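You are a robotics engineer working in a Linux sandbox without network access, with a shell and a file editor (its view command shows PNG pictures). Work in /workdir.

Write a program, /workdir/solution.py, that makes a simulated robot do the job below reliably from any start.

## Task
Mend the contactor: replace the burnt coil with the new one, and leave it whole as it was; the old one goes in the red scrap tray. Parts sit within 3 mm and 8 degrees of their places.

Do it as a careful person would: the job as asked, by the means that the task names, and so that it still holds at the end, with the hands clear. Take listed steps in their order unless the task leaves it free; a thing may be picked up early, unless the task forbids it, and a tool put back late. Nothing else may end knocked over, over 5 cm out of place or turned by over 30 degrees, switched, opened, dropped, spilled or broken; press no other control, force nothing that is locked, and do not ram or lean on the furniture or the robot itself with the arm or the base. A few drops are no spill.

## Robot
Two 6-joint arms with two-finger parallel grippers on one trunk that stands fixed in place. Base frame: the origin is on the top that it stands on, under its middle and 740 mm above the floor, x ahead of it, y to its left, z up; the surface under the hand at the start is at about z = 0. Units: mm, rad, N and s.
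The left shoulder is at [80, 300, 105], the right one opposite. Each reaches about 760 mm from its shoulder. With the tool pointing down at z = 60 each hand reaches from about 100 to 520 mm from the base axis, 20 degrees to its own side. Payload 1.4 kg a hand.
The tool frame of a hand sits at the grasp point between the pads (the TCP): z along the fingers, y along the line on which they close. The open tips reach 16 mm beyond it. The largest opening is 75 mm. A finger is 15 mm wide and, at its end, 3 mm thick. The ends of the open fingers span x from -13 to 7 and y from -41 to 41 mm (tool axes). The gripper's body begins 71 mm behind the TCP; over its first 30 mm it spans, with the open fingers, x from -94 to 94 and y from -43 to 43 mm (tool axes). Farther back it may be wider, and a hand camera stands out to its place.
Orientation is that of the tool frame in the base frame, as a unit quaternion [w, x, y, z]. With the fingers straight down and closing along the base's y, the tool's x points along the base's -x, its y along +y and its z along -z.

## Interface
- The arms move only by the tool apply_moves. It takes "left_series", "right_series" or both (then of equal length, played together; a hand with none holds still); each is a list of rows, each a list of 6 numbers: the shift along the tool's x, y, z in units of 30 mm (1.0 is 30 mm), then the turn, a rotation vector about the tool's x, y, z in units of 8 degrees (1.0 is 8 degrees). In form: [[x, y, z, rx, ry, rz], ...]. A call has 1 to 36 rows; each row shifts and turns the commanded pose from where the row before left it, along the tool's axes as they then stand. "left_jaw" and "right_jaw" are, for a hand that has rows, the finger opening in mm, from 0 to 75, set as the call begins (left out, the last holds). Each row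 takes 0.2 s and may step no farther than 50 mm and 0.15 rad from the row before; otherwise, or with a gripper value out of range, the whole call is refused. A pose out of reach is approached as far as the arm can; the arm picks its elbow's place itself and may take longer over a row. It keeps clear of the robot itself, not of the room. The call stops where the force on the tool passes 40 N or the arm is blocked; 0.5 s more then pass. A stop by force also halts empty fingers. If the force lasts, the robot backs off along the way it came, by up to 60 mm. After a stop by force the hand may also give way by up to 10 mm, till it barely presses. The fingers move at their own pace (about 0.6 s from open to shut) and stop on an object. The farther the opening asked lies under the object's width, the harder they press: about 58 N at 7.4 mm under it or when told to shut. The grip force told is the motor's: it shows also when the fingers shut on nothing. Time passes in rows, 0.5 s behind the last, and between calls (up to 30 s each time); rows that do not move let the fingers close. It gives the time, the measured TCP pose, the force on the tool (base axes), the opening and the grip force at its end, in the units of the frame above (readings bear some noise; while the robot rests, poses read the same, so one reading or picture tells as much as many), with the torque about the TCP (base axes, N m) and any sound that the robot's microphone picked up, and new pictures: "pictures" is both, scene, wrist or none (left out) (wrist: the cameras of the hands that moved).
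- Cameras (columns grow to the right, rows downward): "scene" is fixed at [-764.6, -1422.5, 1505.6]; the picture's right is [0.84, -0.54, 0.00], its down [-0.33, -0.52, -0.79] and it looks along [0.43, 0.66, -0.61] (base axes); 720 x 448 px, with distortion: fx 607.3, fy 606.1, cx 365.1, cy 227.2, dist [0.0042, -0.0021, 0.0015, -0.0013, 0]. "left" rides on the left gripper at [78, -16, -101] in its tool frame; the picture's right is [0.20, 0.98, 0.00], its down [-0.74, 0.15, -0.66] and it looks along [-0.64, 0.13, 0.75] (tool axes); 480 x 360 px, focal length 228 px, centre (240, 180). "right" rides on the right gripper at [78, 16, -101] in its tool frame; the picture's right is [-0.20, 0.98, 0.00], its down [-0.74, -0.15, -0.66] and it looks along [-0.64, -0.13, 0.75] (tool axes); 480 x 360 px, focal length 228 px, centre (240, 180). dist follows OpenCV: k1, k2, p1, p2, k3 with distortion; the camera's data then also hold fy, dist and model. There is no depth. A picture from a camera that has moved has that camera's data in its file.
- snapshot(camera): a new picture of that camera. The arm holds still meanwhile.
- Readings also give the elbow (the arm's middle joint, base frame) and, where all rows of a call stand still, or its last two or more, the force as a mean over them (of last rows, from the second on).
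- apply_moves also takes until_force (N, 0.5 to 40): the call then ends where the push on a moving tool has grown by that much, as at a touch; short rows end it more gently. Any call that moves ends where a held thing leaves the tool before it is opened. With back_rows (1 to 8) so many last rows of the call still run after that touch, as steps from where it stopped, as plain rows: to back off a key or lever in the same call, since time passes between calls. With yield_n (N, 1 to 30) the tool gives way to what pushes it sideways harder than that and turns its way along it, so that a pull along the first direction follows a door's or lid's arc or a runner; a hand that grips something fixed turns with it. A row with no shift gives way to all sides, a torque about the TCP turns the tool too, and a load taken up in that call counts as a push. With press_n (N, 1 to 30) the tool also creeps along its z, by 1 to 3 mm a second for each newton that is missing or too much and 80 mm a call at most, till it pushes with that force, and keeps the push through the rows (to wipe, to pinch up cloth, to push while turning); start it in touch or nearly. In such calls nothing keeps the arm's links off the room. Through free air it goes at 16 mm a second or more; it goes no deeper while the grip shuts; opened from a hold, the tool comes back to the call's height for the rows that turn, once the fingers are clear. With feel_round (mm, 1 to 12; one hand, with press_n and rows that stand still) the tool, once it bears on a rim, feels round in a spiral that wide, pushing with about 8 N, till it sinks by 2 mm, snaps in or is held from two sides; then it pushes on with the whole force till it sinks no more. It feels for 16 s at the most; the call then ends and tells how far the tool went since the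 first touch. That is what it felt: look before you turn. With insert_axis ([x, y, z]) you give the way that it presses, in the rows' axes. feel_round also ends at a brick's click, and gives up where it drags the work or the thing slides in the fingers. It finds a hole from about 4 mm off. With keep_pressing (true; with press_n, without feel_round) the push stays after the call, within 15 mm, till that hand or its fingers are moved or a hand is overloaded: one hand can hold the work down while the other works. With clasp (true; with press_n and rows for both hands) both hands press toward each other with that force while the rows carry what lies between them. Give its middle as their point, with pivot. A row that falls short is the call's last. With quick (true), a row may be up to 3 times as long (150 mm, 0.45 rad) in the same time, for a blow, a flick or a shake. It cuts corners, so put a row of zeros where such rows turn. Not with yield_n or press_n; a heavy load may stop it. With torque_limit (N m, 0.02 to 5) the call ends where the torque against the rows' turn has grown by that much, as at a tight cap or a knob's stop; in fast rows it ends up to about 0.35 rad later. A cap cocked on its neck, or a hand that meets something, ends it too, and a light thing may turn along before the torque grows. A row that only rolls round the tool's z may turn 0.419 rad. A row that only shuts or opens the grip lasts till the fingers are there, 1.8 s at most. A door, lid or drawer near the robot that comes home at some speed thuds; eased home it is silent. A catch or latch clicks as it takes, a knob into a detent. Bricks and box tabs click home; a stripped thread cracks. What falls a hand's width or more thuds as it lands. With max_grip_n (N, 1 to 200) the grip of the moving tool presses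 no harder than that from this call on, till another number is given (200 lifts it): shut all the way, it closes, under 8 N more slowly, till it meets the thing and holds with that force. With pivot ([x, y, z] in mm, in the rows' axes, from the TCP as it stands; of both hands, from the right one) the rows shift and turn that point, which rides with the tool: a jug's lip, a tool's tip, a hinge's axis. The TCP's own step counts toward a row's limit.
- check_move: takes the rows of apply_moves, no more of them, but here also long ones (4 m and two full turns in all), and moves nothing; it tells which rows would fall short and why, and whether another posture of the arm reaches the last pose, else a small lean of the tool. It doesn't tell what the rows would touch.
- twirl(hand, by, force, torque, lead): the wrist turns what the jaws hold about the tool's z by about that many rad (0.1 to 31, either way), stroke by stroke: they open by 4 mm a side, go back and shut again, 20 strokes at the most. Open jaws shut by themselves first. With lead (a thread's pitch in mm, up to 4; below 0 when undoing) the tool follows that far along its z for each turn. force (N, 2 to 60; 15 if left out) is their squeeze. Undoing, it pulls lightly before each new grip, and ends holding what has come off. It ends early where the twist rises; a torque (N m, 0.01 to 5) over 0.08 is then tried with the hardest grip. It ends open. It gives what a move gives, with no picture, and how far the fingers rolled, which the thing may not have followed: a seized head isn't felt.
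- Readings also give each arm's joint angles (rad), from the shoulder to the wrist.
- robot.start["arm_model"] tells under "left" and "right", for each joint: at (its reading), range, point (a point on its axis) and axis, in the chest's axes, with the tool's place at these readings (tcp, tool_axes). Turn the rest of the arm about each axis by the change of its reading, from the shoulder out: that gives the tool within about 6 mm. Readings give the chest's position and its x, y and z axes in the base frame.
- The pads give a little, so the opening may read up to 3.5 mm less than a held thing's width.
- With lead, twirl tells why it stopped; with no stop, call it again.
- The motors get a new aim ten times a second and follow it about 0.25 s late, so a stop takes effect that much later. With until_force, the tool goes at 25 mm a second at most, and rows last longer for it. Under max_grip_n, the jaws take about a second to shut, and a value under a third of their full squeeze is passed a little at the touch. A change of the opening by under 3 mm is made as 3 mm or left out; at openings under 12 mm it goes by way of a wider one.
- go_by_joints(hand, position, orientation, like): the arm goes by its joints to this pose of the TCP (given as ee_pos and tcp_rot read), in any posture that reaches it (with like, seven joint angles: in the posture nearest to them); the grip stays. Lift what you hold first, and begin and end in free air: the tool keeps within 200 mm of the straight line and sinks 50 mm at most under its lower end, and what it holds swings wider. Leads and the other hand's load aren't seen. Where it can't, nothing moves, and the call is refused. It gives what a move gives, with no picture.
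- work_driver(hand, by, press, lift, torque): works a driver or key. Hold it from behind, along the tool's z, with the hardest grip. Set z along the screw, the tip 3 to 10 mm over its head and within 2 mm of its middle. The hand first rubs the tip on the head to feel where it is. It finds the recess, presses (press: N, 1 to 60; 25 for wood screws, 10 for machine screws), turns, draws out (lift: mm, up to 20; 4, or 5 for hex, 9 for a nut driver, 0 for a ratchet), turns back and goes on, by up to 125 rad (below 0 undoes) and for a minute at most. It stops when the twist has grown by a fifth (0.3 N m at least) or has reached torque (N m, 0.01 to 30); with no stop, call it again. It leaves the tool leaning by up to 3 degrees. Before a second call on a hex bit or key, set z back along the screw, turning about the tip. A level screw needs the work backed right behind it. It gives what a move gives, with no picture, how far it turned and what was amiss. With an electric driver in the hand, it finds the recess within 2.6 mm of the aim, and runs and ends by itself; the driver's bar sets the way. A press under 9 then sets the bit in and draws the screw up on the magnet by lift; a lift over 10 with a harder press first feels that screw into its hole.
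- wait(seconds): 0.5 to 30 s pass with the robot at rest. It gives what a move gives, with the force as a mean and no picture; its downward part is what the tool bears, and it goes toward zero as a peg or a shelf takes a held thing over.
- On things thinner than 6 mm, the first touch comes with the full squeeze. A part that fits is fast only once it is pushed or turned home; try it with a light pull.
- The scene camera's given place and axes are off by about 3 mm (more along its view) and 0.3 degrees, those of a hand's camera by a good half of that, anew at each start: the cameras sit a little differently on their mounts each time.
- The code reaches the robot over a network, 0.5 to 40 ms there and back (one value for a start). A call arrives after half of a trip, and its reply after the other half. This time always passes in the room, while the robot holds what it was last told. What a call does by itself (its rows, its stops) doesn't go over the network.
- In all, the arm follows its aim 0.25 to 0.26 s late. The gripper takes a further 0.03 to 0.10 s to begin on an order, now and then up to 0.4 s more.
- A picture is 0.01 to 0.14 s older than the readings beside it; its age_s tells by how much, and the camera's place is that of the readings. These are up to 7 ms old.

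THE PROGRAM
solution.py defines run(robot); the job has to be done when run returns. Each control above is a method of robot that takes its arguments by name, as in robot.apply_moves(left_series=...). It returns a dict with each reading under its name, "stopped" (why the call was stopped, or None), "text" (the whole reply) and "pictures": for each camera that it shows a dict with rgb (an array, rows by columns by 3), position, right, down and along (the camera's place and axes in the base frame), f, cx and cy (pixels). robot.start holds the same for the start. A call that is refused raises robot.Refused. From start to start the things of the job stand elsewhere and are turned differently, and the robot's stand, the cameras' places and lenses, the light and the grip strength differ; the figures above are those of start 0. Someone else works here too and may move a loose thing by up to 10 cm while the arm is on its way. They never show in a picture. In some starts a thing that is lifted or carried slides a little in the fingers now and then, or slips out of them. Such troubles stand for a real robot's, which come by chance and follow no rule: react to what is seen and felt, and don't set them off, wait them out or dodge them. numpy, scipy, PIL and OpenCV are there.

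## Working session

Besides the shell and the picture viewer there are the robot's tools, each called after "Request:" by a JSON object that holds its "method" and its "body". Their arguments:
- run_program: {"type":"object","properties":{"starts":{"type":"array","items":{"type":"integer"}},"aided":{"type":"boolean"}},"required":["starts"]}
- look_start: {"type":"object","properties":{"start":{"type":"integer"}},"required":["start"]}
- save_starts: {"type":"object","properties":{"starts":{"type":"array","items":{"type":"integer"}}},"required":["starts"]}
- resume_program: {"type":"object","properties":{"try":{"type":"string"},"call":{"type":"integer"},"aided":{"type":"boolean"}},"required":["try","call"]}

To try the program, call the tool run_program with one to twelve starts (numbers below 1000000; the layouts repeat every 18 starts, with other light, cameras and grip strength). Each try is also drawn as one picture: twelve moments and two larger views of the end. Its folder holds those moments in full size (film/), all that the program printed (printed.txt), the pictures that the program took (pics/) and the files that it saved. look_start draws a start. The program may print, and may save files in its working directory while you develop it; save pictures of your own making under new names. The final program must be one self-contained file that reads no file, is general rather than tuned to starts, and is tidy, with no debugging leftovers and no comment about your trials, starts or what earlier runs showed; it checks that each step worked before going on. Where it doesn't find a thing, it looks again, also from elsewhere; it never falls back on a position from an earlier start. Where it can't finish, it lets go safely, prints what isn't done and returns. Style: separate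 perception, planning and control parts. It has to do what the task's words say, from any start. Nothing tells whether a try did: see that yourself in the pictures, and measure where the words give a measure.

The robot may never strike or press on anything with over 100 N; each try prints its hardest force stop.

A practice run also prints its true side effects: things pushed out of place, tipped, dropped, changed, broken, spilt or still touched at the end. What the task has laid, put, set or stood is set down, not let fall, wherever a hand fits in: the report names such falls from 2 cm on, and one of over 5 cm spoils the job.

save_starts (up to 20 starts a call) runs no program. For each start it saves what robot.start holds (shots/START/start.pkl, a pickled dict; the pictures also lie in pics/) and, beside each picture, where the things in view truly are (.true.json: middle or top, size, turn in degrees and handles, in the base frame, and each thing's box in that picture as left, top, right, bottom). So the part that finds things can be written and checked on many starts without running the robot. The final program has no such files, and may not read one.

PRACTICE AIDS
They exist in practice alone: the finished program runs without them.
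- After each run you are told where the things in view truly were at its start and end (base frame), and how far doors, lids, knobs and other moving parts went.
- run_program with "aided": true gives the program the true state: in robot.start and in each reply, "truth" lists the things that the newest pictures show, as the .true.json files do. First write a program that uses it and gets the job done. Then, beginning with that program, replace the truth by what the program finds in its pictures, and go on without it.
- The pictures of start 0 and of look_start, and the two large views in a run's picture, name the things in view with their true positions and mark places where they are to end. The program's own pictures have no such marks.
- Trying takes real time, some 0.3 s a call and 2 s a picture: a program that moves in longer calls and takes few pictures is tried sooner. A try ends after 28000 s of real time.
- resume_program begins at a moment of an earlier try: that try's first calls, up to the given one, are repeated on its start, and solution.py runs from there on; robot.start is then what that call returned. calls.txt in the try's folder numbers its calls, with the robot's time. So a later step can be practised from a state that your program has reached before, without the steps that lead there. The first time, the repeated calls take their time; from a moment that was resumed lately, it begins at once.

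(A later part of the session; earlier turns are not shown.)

View /tmp/v.png

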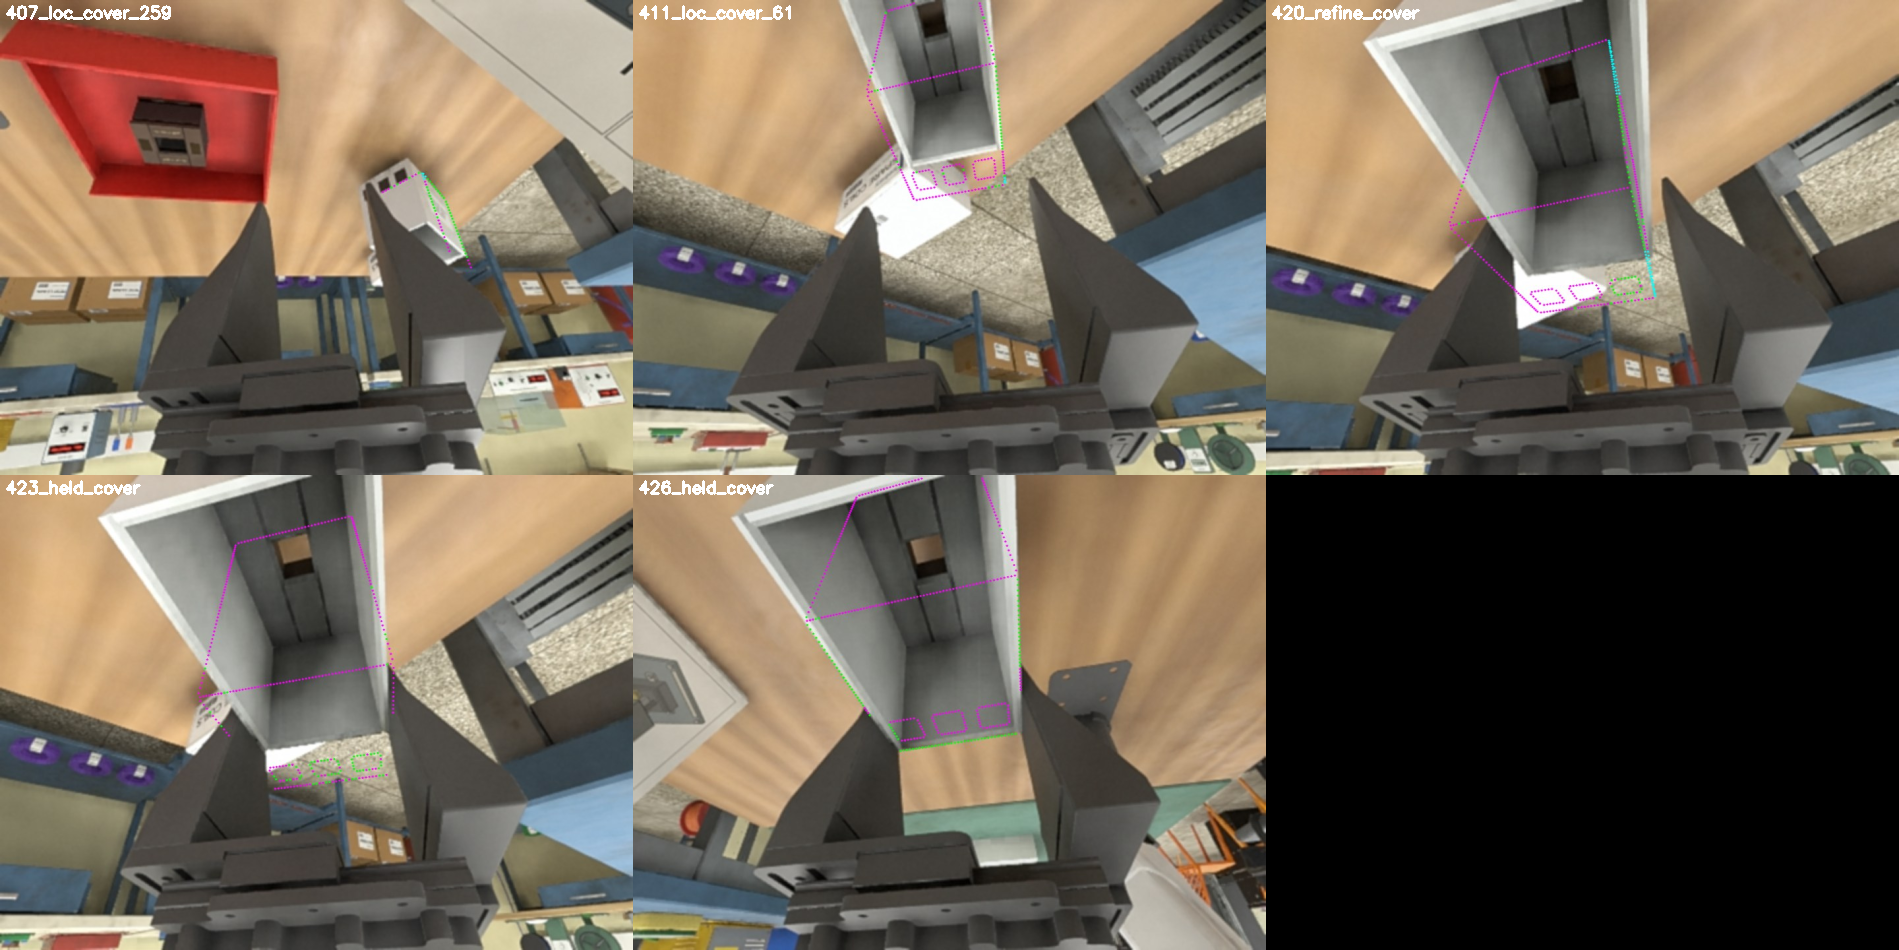

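```bash
cd /workdir; wc -l src/*.py; cat src/1_geometry.py; cat src/2_perception.py | head -450
```

```text
   503 src/1_geometry.py
   839 src/2_perception.py
   441 src/3_planning.py
   242 src/4_control.py
   438 src/5_job.py
  2463 total
"""Mend the contactor: swap its burnt coil for the new one and scrap the burnt one.

Things are found by matching their models to pictures, and the same pictures
correct the arms' readings. The file has five parts: geometry and models,
perception, planning, control, and the job. Units are mm, rad and N; a pose is
a 4 x 4 matrix, in the base frame unless another is named.
"""
from collections import namedtuple
from contextlib import suppress
from functools import cached_property, lru_cache
from itertools import product

import cv2
import numpy as np
from scipy.spatial import ConvexHull, cKDTree
from scipy.spatial.transform import Rotation


class Trouble(Exception):
    """A step did not work out. The weight tells how much of the job's patience that costs."""

    def __init__(self, message, weight=1):
        super().__init__(message)
        self.weight = weight


# =============================================================================
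# Geometry and models
# =============================================================================

def rot(vector):
    """Rotation matrices of rotation vectors."""
    return Rotation.from_rotvec(vector).as_matrix()


def rotvec(matrix):
    """Rotation vectors of rotation matrices."""
    return Rotation.from_matrix(matrix).as_rotvec()


def pose(rotation, position):
    """Poses from rotation matrices and positions."""
    out = np.zeros(np.shape(rotation)[:-2] + (4, 4))
    out[..., :3, :3], out[..., :3, 3], out[..., 3, 3] = rotation, position, 1
    return out


def pose_from_axes(axes, position):
    """The pose whose x, y and z lie nearest to three rounded axes."""
    u, _, v = np.linalg.svd(np.transpose(axes))
    return pose(u @ v, position)


def upright(x=0, y=0, z=0, yaw=0):
    """The poses of things that stand upright."""
    *position, yaw = np.broadcast_arrays(x, y, z, yaw)
    turns = rot(np.outer(yaw, (0, 0, 1))).reshape(yaw.shape + (3, 3))
    return pose(turns, np.stack(position, -1))


def raised(frame, height):
    return upright(z=height) @ frame


def levelled(frame):
    """The nearest pose that stands upright on the bench."""
    return upright(*frame[:2, 3], 0, heading(frame))


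def backed(tool, distance):
    """A tool pose drawn back in the plane of its fingers, as straight up as that allows."""
    way = (0, 0, 1) - tool[2, 1] * tool[:3, 1]
    return upright(*distance * way / np.linalg.norm(way)) @ tool


def pointing_down(position, yaw=0, tilt=0):
    """A tool pose with the fingers down, their tips tilted forward along the heading yaw."""
    return pose(rot([0, 0, yaw]) @ rot([0, np.pi - tilt, 0]), position)


def inv(frame):
    return np.linalg.inv(frame)


def apply(frame, points):
    """Points given in a frame, in the frame that its pose is given in."""
    return points @ np.swapaxes(frame[..., :3, :3], -1, -2) + (
        frame[:3, 3] if frame.ndim == 2 else frame[..., None, :3, 3])


def twisted(frame, twist, centre):
    """A pose turned about a centre by twist[:3] and shifted by twist[3:]."""
    turn = rot(twist[:3])
    return pose(turn, centre - turn @ centre + twist[3:]) @ frame


def twist_between(first, second, centre):
    """The twist about a centre that takes the first pose to the second."""
    change = second @ inv(first)
    return np.r_[rotvec(change[:3, :3]), apply(change, centre) - centre]


def wrap(angle):
    return (angle + np.pi) % (2 * np.pi) - np.pi


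def heading(frame):
    return np.arctan2(frame[1, 0], frame[0, 0])


def slant(frame):
    """The angle between a pose's z and straight up."""
    return np.arccos(np.clip(frame[..., 2, 2], -1, 1))


def lie_alike(first, second):
    """Whether two poses have the same side up, for a thing that looks the same turned half round."""
    return max(first[2, :3] @ (second[2, :3] * (way, way, 1)) for way in (-1, 1)) > .95


def rectangle(x0, x1, y0, y1):
    return [(x0, y0), (x1, y0), (x1, y1), (x0, y1)]


def polygon(x, y, radius, sides):
    angles = np.arange(sides) * 2 * np.pi / sides
    return np.c_[x + radius * np.cos(angles), y + radius * np.sin(angles)]


def cuboid(x0, x1, y0, y1, z0, z1):
    return np.array(list(product((x0, x1), (y0, y1), (z0, z1))), float)


def lattice(low, high, spacing):
    """Points that fill a box, no farther apart than the spacing."""
    lines = [np.linspace(a, b, int(np.ceil((b - a) / spacing)) + 1) for a, b in zip(low, high)]
    return np.array(list(product(*lines)))


def hull_planes(solids):
    """The outward face planes of convex solids, padded to one length."""
    faces = [np.unique(ConvexHull(solid).equations.round(5), axis=0) for solid in solids]
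    most = max(map(len, faces))
    return np.array([np.resize(face, (most, 4)) for face in faces], np.float32)


# Typical colour, and the spread of its brightness and of its hue (on a log scale).
MATERIALS = {
    'bench': ((194, 149, 108), .4, .08),
    'plate': ((113, 118, 120), .3, .045),
    'paper': ((200, 189, 172), .3, .04),
    'black': ((58, 55, 53), .5, .05),
    'steel': ((140, 135, 130), .75, .09),
    'grey': ((165, 158, 147), .3, .04),
    'red': ((128, 48, 35), .35, .15),
    'tray': ((153, 38, 30), .45, .22),
    'copper': ((191, 101, 53), .5, .27),
    'yellow': ((178, 142, 35), .4, .21),
    'winding': ((135, 65, 25), .4, .2),
    'burnt': ((45, 35, 29), .5, .085),
    'hole': ((19, 15, 13), .6, .085),
    'brass': ((103, 81, 26), .7, .38),
}
# How materials may also look: where they catch the light, or the red glow of the tray.
SHEENS = (('red', (180, 92, 78)), ('tray', (206, 84, 78)), ('copper', (255, 230, 205)),
          ('yellow', (232, 200, 92)), ('burnt', (76, 60, 49)), ('burnt', (29, 13, 11)))
BENCH = 0
GLOSSY = ('steel', 'copper', 'brass')


class Shape:
    """A thing as convex solids of known materials, and the edges that show on it."""

    def __init__(self):
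        self.solids, self.materials, self.edges = [], [], []

    def solid(self, material, corners):
        self.solids.append(np.array(corners, float))
        self.materials.append(list(MATERIALS).index(material))

    def line(self, *points):
        self.edges += zip(points, points[1:])

    def loop(self, points):
        self.line(*points, points[0])

    def prism(self, material, outline, z0, z1, show='top sides foot'):
        low, high = ([(x, y, z) for x, y in outline] for z in (z0, z1))
        self.solid(material, low + high)
        if 'top' in show:
            self.loop(high)
        if 'foot' in show:
            self.loop(low)
        if 'sides' in show:
            self.edges += zip(low, high)

    def box(self, material, x0, x1, y0, y1, z0, z1, show='top sides foot'):
        self.prism(material, rectangle(x0, x1, y0, y1), z0, z1, show)

    def patch(self, material, x0, x1, y0, y1, z):
        self.box(material, x0, x1, y0, y1, z - .5, z + .05, 'top')

    def rod(self, start, end, radius):
        along = np.subtract(end, start) / np.linalg.norm(np.subtract(end, start))
        ring = polygon(0, 0, radius, 8) @ np.linalg.svd(along[None])[2][1:]
        self.solid('black', np.r_[ring + start, ring + end])

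    def include(self, other, height, with_edges):
        """Add another shape that sits at some height in this one."""
        self.solids += [solid + (0, 0, height) for solid in other.solids]
        self.materials += list(other.materials)
        if with_edges:
            self.edges += list(other.edges + (0, 0, height))

    def finish(self, bulk=None, mass_height=0, hollow=None):
        """Close the shape. Its bulk is the coarse outline that a hand keeps clear of."""
        self.edges = np.array(self.edges, float).reshape(-1, 2, 3)
        self.materials = np.array(self.materials)
        self.planes = hull_planes(self.solids)
        self.corners = np.vstack(self.solids)
        self.low, self.high = self.corners.min(0), self.corners.max(0)
        self.centre, self.size = (self.low + self.high) / 2, (self.high - self.low).max()
        self.bulk = hull_planes(bulk or [cuboid(*np.c_[self.low, self.high].ravel())])
        self.mass_centre, self.hollow = np.array([0, 0, mass_height]), hollow
        return self

    @cached_property
    def skin(self):
        """Points all over a shape that is made of boxes."""
        points = []
        for solid in self.solids:
            low, high = solid.min(0), solid.max(0)
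            filling = lattice(low, high, 3 + self.size / 16)
            points += list(filling[((filling == low) | (filling == high)).any(1)])
        points = np.unique(np.round(points, 1), axis=0)
        if self.hollow is not None:
            planes = hull_planes([self.hollow])[0]
            points = points[(points @ planes[:, :3].T + planes[:, 3]).max(1) > 0]
        return points

    def levels(self, frame):
        """The heights of its lowest and its highest point at a pose."""
        heights = apply(frame, self.corners)[:, 2]
        return heights.min(), heights.max()

    def resting(self, turn):
        """The pose, turned so, in which it touches the bench with its middle over the origin."""
        frame = pose(turn, -turn @ self.centre)
        return raised(frame, -self.levels(frame)[0])

    def tipping(self, stance, axis):
        """How far it can be leaned from a stance about an axis, and still drop back, but not far."""
        angles = np.arange(0, 1.6, .03)
        ups = (rot(np.outer(angles, axis)) @ stance[:3, :3])[:, 2]
        heights = ((self.mass_centre - self.corners) @ ups.T).max(0)
        return angles[np.argmax((np.diff(heights, append=0) < 0) | (heights > heights[0] + 16))]

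    @cached_property
    def stances(self):
        """The poses about the origin in which it rests firmly on the bench, upright first."""
        downs = np.unique((50 * hull_planes([self.corners])[0, :, :3]).round(), axis=0)
        turns = [Rotation.align_vectors((0, 0, -1), down)[0].as_matrix()
                 for down in sorted(downs, key=lambda down: down[2])]
        return [stance for stance in map(self.resting, turns) if min(
            self.tipping(stance, way * axis) for way in (-1, 1) for axis in np.eye(3)[:2]) > .05]

    def settled(self, frame, level):
        """The pose that it drops into from one in which it touches a level surface."""
        up = max((stance[2, :3] for stance in self.stances), key=lambda up: up @ frame[2, :3])
        turn = Rotation.align_vectors((0, 0, 1), frame[:3, :3] @ up)[0].as_rotvec()
        corners = apply(frame, self.corners)
        rest = twisted(frame, np.r_[turn, 0, 0, 0], corners[corners[:, 2].argmin()])
        return raised(rest, level - self.levels(rest)[0])


# Each model has its origin under its middle. The contactor's parts are long in x.

def cover_shape():
    shape = Shape()
    shape.box('grey', -50, 50, -29, 29, 0, 72.3)
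    shape.box('black', -22, 22, -22.4, 22.4, 72.3, 88.1)
    for x, (y0, y1) in product((-50.05, 50.05), ((-24, -12), (-6, 6), (12, 24))):
        shape.box('black', .98 * x, x, y0, y1, 50, 64.2, '')
        shape.loop([(x, y, z) for y, z in rectangle(y0, y1, 50, 64.2)])
    hollow = np.r_[cuboid(-46, 46, -26, 26, -1, 0), cuboid(-20, 20, -20, 20, 0, 80)]
    return shape.finish(mass_height=49, hollow=hollow)


def carrier_shape():
    shape = Shape()
    shape.box('red', -34, 34, -18, 18, 0, 18.6)
    shape.box('copper', -5, 5, -5, 5, 18.6, 38.5, 'top sides')
    for y in (-12, 0, 12):
        shape.box('copper', -31.2, 31.2, y - 3.6, y + 3.6, 18.6, 19.8, 'top')
    return shape.finish(mass_height=11)


def armature_shape():
    shape = Shape()
    shape.box('steel', -29.2, 29.2, -9.85, 9.85, 9.3, 22.5, 'top sides')
    shape.box('steel', -7, 7, -9.85, 9.85, 0, 9.3, 'sides foot')
    for side in (-1, 1):
        shape.box('steel', side * 29.2, side * 44, -7.1, 7.1, 9.3, 11.2, 'top')
        shape.box('steel', side * 20.7, side * 29.2, -9.85, 9.85, 0, 9.3, 'sides foot')
        shape.loop([(x, y, 9.3) for x, y in rectangle(side * 7, side * 20.7, -9.85, 9.85)])
    return shape.finish(mass_height=13)


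def coil_shape(burnt):
    """A bobbin with two pads. On the new one, the winding shows on both sides of the tape."""
    shape = Shape()
    if burnt:
        shape.box('burnt', -19, 19, -23.1, 23.1, 0, 30.1)
    else:
        shape.box('yellow', -19, 19, -23.1, 23.1, 0, 3, 'foot')
        shape.box('winding', -18.4, 18.4, -22.5, 22.5, 3, 27, '')
        shape.box('yellow', -18.6, 18.6, -22.7, 22.7, 6, 24.2)
        shape.box('yellow', -19, 19, -23.1, 23.1, 27, 30.1, 'top foot')
    shape.box('hole' if burnt else 'brass', -8.6, 8.6, -11.2, 11.2, -.02, 30.15, 'top foot')
    for side in (-1, 1):
        shape.patch('brass', -5.8, 5.8, side * 14, side * 21, 30.1)
    return shape.finish(mass_height=15)


def tray_shape():
    """A bin with a low front wall, which bears a label."""
    shape = Shape()
    shape.box('tray', -75, 75, -60, 60, 0, 3, 'foot')
    shape.box('tray', 73, 75, -60, 60, 3, 40, '')
    shape.box('tray', -75, -72, -60, 60, 3, 23.5, '')
    shape.box('paper', -75.05, -74, -50, 50, 3, 19.5, '')
    shape.loop([(-75.05, y, z) for y, z in rectangle(-50, 50, 3, 19.5)])
    shape.line((-75, -60, 23.5), (-75, 60, 23.5))
    shape.line((75, -60, 40), (75, 60, 40))
    for y in (-60, 60):
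        shape.box('tray', -75, 75, y - 2 * np.sign(y), y, 3, 40, '')
        shape.line((-75, y, 0), (-75, y, 40), (75, y, 40), (75, y, 0))
    return shape.finish(shape.solids[1:])


def leaflet_shape():
    """A leaning card on a flat foot, with the boldest of its illustrations."""
    shape = Shape()
    for material, relief, outline in (
            ('paper', 0, rectangle(-210, 210, 5, 267)),
            ('black', .5, rectangle(-171, -80, 16, 106)),
            ('black', .5, ((197, 175), (157, 202), (106, 184), (145, 158))),
            ('black', .5, ((95, 46), (59, 64), (-8, 74), (-44, 60), (18, 19))),
            ('yellow', .5, rectangle(29, 73, 166, 195))):
        face = [(z * .566 - 100 - relief, y, z) for y, z in outline]
        shape.solid(material, face + [(x + 3, y, z) for x, y, z in face])
        shape.loop(face)
    shape.box('paper', -90, 96, -210, 210, 0, 3, 'top')
    return shape.finish([np.vstack(shape.solids)])


# seat: height of its foot in the contactor; grip: height of the usual grasp point over its foot;
# gates: heights over the seat at which it is lined up on its way in; faces: pairs of flat faces
# to close on, the usual pair first, each as (the axis across them, their distance, their middle).
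Part = namedtuple('Part', 'shape seat grip gates faces')
COIL_FACES = (('y', 46, (0, 0, 15)), ('x', 38, (0, 0, 15)), ('z', 30, (0, 0, 15)))
PARTS = {
    'cover': Part(cover_shape(), 26, 54, (98, 47, 19), (
        ('y', 58, (0, 0, 45)), ('y', 58, (-25, 0, 36)), ('y', 58, (25, 0, 36)), ('x', 44, (0, 0, 80)))),
    'contact carrier': Part(carrier_shape(), 71, 20.5, (26, 12), (
        ('y', 36, (0, 0, 9)), ('x', 68, (0, 0, 9)), ('x', 10, (0, 0, 30)), ('y', 10, (0, 0, 30)),
< truncated lines 374-684 >
...ints[seen], along[seen], edge[seen]
    pixels = view.project(points)[0]
    tangents = view.project(points + .01 * along)[0] - pixels
    normals = tangents[:, ::-1] * (-1, 1) / np.linalg.norm(tangents, axis=1, keepdims=True)

    # Edges that run side by side in the picture blur together, and those that coincide count once.
    pairs = cKDTree(pixels).query_pairs(2.8, output_type='ndarray')
    i, j = np.r_[pairs, pairs[:, ::-1]].T
    gap = np.abs(((pixels[i] - pixels[j]) * normals[i]).sum(1))
    near = (edge[i] != edge[j]) & (np.abs((normals[i] * normals[j]).sum(1)) > .9) & (gap < 2.2)
    weights = 1 / (1 + np.bincount(i[near], minlength=len(points)) / 2)
    weights[i[near & (gap > .4)]] /= 2

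    beside = np.r_[pixels - 1.3 * normals, pixels + 1.3 * normals]
    sides = cast(view.eye, view.rays(beside), [Body(shape, frame), *others, *view.blockers])[1]
    return points, normals, weights, sides.reshape(2, -1)


def edge_evidence(view, pixels, normals, sides, reach):
    """Offsets along the normals at which the picture has an edge, and how well each one fits."""
    steps = np.arange(-reach - 2, reach + 2.01, .5)
    across = pixels[:, None] + steps[:, None] * normals[:, None]
    tangents = (normals[:, ::-1] * (1, -1))[:, None]
    profile = sum(view.colours(across + k * tangents) for k in (-1.2, 0, 1.2)) / 3
    slope = np.linalg.norm(profile[:, 4:-2] - profile[:, 2:-4], axis=2)
    before, peak, after = slope[:, :-2], slope[:, 1:-1], slope[:, 2:]
    bend = np.minimum(before - 2 * peak + after, -1e-6)
    offsets = steps[4:-4] + np.clip(.25 * (before - after) / bend, -.3, .3)
    strength = ((peak >= after) & (peak > before)) * peak ** 2 / (peak ** 2 + 64)

    tones = tone(profile)
    jump = tones[:, 7:-1] - tones[:, 1:-7]
    expected = (TONES[sides[1]] - TONES[sides[0]])[:, None]
    spread = np.hypot(*TONE_SPREADS[sides])[:, None] * (1, .8, .8) + .15 * np.abs(expected)
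    jump, expected = jump / spread, expected / spread
    scale = np.clip((jump * expected).sum(2) / ((expected ** 2).sum(2) + 1e-6), .6, 1.2)
    likeness = np.exp(-.5 * ((jump - scale[..., None] * expected) ** 2).sum(2))
    unknown_ground = np.where((sides == BENCH).any(0), .2, .05)[:, None]
    return offsets, strength * np.minimum(1, unknown_ground + 1.5 * likeness)


def fit(view, shape, guess, doubt, others=(), reaches=(4, 2.5, 1.5), twist=np.zeros(6)):
    """Pull a model from a guess, known with some doubt, onto the picture's edges."""
    centre, prior = apply(guess, shape.centre), inv(doubt)
    for reach in reaches:
        frame = twisted(guess, twist, centre)
        points, normals, weights, sides = edge_points(view, shape, frame, others)
        if len(points) < 10:
            return Match(guess, 0., np.zeros((6, 6)), 0.)
        model, pixels = apply(inv(frame), points), view.project(points)[0]
        offsets, evidence = edge_evidence(view, pixels, normals, sides, reach)
        for blur in reach * np.array([.5, .45, .4, .3, .25, .25]):
            points = apply(twisted(guess, twist, centre), model)
            moved, depth = view.project(points)
            misses = offsets - ((moved - pixels) * normals).sum(1, keepdims=True)
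            votes = evidence * np.exp(-.5 * (misses / blur) ** 2)
            best = np.arange(len(points)), votes.argmax(1)
            trust = weights * votes[best] * evidence[best] / (votes.sum(1) + .15)
            trust /= (2.5 * blur) ** 2
            slope = np.c_[normals * view.focal, -(normals * (moved - view.middle)).sum(1)]
            slope = slope / depth[:, None] @ view.camera[:3, :3].T
            jacobian = np.c_[np.cross(points - centre - twist[3:], slope), slope]
            information = jacobian.T @ (jacobian * trust[:, None])
            step = np.linalg.solve(information + prior,
                                   jacobian.T @ (trust * misses[best]) - prior @ twist)
            twist = np.r_[rotvec(rot(step[:3]) @ rot(twist[:3])), twist[3:] + step[3:]]
    shown = (evidence * np.exp(-.5 * (misses / .7) ** 2)).max(1)
    return Match(twisted(guess, twist, centre), weights @ shown / weights.sum(),
                 information, weights.sum())


def track(view, shape, guess, doubt, others=(), tries=8):
    """Fit a model from its guessed pose and from some poses round it, and keep the best."""
    twists = np.random.default_rng(0).multivariate_normal(np.zeros(6), doubt, tries)
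    matches = [fit(view, shape, guess, doubt, others, twist=twist)
               for twist in [np.zeros(6), *twists]]
    centre = apply(guess, shape.centre)

    def merit(match):
        twist = twist_between(guess, match.pose, centre)
        return match.quality - .004 * twist @ np.linalg.solve(doubt, twist)

    return max(matches, key=merit)


def fit_jointly(views, shape, guess, doubt, others):
    """Fit a model to one view after the other, each of which adds to what is known of its pose.

    The last view has to bear the others out, unless it shows too little."""
    matches = []
    for view in views:
        centre = apply(guess, shape.centre)
        seeming = doubt + view.doubt_at(centre)
        longest = max(6, shape.size * view.scale_at(centre) / 13)
        reaches = [reach for reach in (14, 9, 6, 4, 2.5, 1.5) if reach <= longest]
        match = fit(view, shape, guess, seeming, others, reaches)
        twist = doubt @ np.linalg.solve(seeming, twist_between(guess, match.pose, centre))
        noise = 2 * inv(match.information + inv(scatter(10, 3000)))
        guess, doubt = twisted(guess, twist, centre), doubt - doubt @ inv(seeming + noise) @ doubt
        matches.append(match)
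    support = np.array([match.support for match in matches])
    quality = support @ [match.quality for match in matches] / (support.sum() + 1e-6)
    if support[-1] > 60:
        quality = min(quality, 2 * matches[-1].quality)
    return matches[-1]._replace(quality=quality, support=support.sum())


SIGHTS = Rotation.random(600, 0).as_matrix()   # frames whose z are directions from all round


@lru_cache
def aspects(shape):
    """For each of the sights, points with their materials: 120 on a shape, and 40 just round it."""
    cells, found = np.argwhere(np.ones((26, 26))), []
    for sight in SIGHTS:
        outline = (shape.corners - shape.centre) @ sight[:, :2]
        spots = outline.min(0) + (cells / cells.max() * 1.2 - .1) * np.ptp(outline, axis=0)
        eye = shape.centre + 3000 * sight[:, 2]
        rays = shape.centre + spots @ sight[:, :2].T - eye
        depth, materials = cast(eye, rays, [Body(shape)])
        hit = np.isfinite(depth)
        gap, nearest = cKDTree(cells[hit]).query(cells)
        materials[~hit] = np.bincount(materials[hit]).argmax()
        chosen = [np.flatnonzero(mask)[np.linspace(0, mask.sum() - 1, count).astype(int)]
                  for mask, count in ((hit, 120), ((gap > 1.1) & (gap < 3), 40))]
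        found.append(np.c_[eye + rays * depth[hit][nearest, None], materials][np.r_[*chosen]])
    return np.float32(found)[..., :3], np.int16(found)[..., 3]


class ColourMatcher:
    """Rates poses of a model by the colours that one view has there.

    Other bodies are masked out, but for the ground: those on which the thing may lie."""

    def __init__(self, view, shape, others, ground):
        self.view, self.shape = view, shape
        depth, behind = view.paint(lambda rays: cast(view.eye, rays, ground)).transpose(2, 0, 1)
        explained = np.take_along_axis(view.odds, behind.astype(int)[None], 0).clip(0)
        odds = (view.odds - explained * (behind != BENCH)) * ~view.blocked(others)
        self.odds, self.depth = np.pad(odds, ((0, 0), (1, 1), (1, 1))), np.pad(depth, 1)

    def rate(self, frames):
        """The mean log odds of the model's colours at some poses, less those just round it."""
        if len(frames) > 2000:
            return np.concatenate([self.rate(half) for half in np.array_split(frames, 2)])
        towards = (self.view.eye - apply(frames, self.shape.centre[None])) @ frames[:, :3, :3]
        sight = (towards[:, 0] @ SIGHTS[:, :, 2].T).argmax(1)
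        points, materials = (values[sight] for values in aspects(self.shape))
        pixels, depth = self.view.project(apply(frames, points))
        column, row = np.moveaxis(np.clip(pixels + 1.5, 0, self.view.size + 1).astype(int), 2, 0)
        odds = self.odds[materials, row, column] * (depth > 1) * (depth < self.depth[row, column] + 5)
        return odds[:, :120].mean(1) - odds[:, 120:].clip(0).mean(1) / 2


class Terrain:
    """The heights of the bench and of some bodies on it."""

    def __init__(self, bodies):
        self.heights = np.zeros((1200, 1200), np.float32)
        solids = [apply(body.pose, solid) for body in bodies for solid in body.shape.solids]
        for solid in sorted(solids, key=lambda solid: solid[:, 2].max()):
            cv2.fillConvexPoly(self.heights, cv2.convexHull(self._cells(solid)), solid[:, 2].max())

    @staticmethod
    def _cells(points):
        return (points[..., :2] / 1.5 + 600.5).clip(0, 1199).astype(np.int32)

    def settle(self, shape, frames):
        """The poses in which a shape comes to rest if it is lowered from some poses and let tip."""
        if len(frames) > 2000:
            return np.concatenate([self.settle(shape, half) for half in np.array_split(frames, 2)])
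        turns, middles = frames[:, :3, :3].copy(), apply(frames, shape.mass_centre[None])
        todo = np.arange(len(frames))
        for step in (0, .25, .2, .2, .15, .1, .07, .05, .03, .02, .01, .005, 0):
            arms = (shape.skin - shape.mass_centre) @ turns[todo].transpose(0, 2, 1)
            column, row = np.moveaxis(self._cells(middles[todo] + arms), 2, 0)
            needs = self.heights[row, column] - arms[..., 2]
            level, give = needs.max(1, keepdims=True), 6 * step + .03
            load = np.exp((needs - level) / give)[..., None]
            load, arms = load / load.sum(1, keepdims=True), arms[..., :2]
            prop = (load * arms).sum(1, keepdims=True)
            stiffness = (load * (arms - prop)).transpose(0, 2, 1) @ (arms - prop) / give
            lean = np.linalg.solve(stiffness + np.eye(2), prop.transpose(0, 2, 1))[..., 0]
            lean *= np.minimum(1, step / (np.linalg.norm(lean, axis=1, keepdims=True) + 1e-9))
            turns[todo] = rot(np.c_[lean[:, 1], -lean[:, 0], 0 * level]) @ turns[todo]
            moved, middles[todo, :, 2] = np.abs(middles[todo, :, 2] - level)[:, 0], level
            todo = todo if len(todo) < len(frames) or step else todo[moved > .5]
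            if not len(todo):
                break
        return pose(turns, middles[:, 0] - turns @ shape.mass_centre)


def grid(step, reach):
    """Level shifts on a square grid, up to so many steps each way."""
    line = np.arange(-reach, reach + 1) * step
    return np.array([(x, y, 0) for x in line for y in line])


def turns(degrees):
    """Upright poses over the origin, at some headings."""
    return upright(yaw=np.radians(degrees))


def strewn(middle, radius, stances=np.eye(4)[None], yaw=0, swing=np.pi):
    """Some stances, strewn all over a disc, at headings that lie within a swing of a yaw."""
    count = int(np.clip(radius ** 2 / 5, 300 + 300 * swing, 12000) * np.sqrt(len(stances)))
    area, bearing, turn = np.random.default_rng(0).random((3, count))
    x, y = radius * np.sqrt(area) * [np.cos(2 * np.pi * bearing), np.sin(2 * np.pi * bearing)]
    places = upright(middle[0] + x, middle[1] + y, 0, yaw + swing * (2 * turn - 1))
    return places @ np.resize(stances, places.shape)


class Sighting(namedtuple('Sighting', 'score match')):
    """A place where a model fits, with the scores of its colours and of its edges."""

    @property
    def merit(self):
        return min(self.score, 2.5) + 6 * self.match.proof()


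class Search:
    """Looks for a model in some views: first by its colours, then by its edges.

    If a ground is given, the thing may lie anyhow on those bodies or on the bench."""

    # How a thing may be off a pose that it was tried in: the spreads of its turn and of its shift.
    ON_THE_BENCH = scatter((.006, .006, .12), (12, 12, 1.5))
    PERCHED = scatter((.1, .1, .12), (6, 6, 4))

    def __init__(self, views, shape, others, ground=()):
        self.views, self.shape, self.bodies = views, shape, [*others, *ground]
        self.matchers = [ColourMatcher(view, shape, others, ground) for view in views]
        self.terrain = Terrain(ground) if ground else None
        self.step, self.swing = min(shape.size / 12, 15), 15 / shape.size   # of a small variation
        self.random = np.random.default_rng(0)

    def _rate(self, frames):
        return sum(matcher.rate(frames) for matcher in self.matchers)

    def _settle(self, frames):
        return self.terrain.settle(self.shape, frames) if self.terrain else frames

    def _shaken(self, frames, count, spread):
        """Variants of each of some poses. The first variant is the pose itself."""
        x, y, yaw = spread * self.random.normal(size=(3, count, 1)) * (np.arange(count) > 0)[:, None]
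        middles = apply(frames, self.shape.centre[None])[:, 0].T
        places = upright(middles[0] + self.step * x, middles[1] + self.step * y, 0, self.swing * yaw)
        return self._settle((places @ upright(*-middles[:2]) @ frames).reshape(-1, 4, 4))

    def _leaders(self, frames, count):
        """The best of some poses: no two alike, and not all in one place."""
        scores, chosen = self._rate(frames), []
        middles, axes = apply(frames, self.shape.centre[None])[:, 0], frames[:, :3, :3]
        for _ in range(count):
            best = scores.argmax()
            apart, agree = np.linalg.norm(middles - middles[best], axis=1), (axes * axes[best]).sum(1)
            scores[apart < self.shape.size] -= .5 / count
            scores[(apart < 2.4 * self.step) & (agree[:, 2] > .9)
                   & (np.abs(agree[:, 0]) > np.cos(2 * self.swing))] = -np.inf
            chosen.append(frames[best])
        return np.array(chosen)

    def breed(self, seeds, count):
        """The poses in which the colours fit best, bred from some seeds."""
        frames = self._leaders(self._settle(seeds), 3 * count)
        for spread in (1, .6, .3):
            trials = self._shaken(frames, 30, spread)
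            best = self._rate(trials).reshape(30, -1).argmax(0)
            frames = trials.reshape(30, -1, 4, 4)[best, np.arange(len(frames))]
        return self._leaders(frames, count)

    def _sightings(self, score, frame):
        """A lying thing is fitted to all views jointly; for a standing one, any view will do."""
        flat = any(np.abs((frame - stance)[2] * (15, 15, 15, 1)).max() < .7
                   for stance in self.shape.stances) if self.terrain else True
        doubt = self.ON_THE_BENCH if flat else self.PERCHED
        matches = [fit_jointly(views, self.shape, frame, doubt, self.bodies)
```

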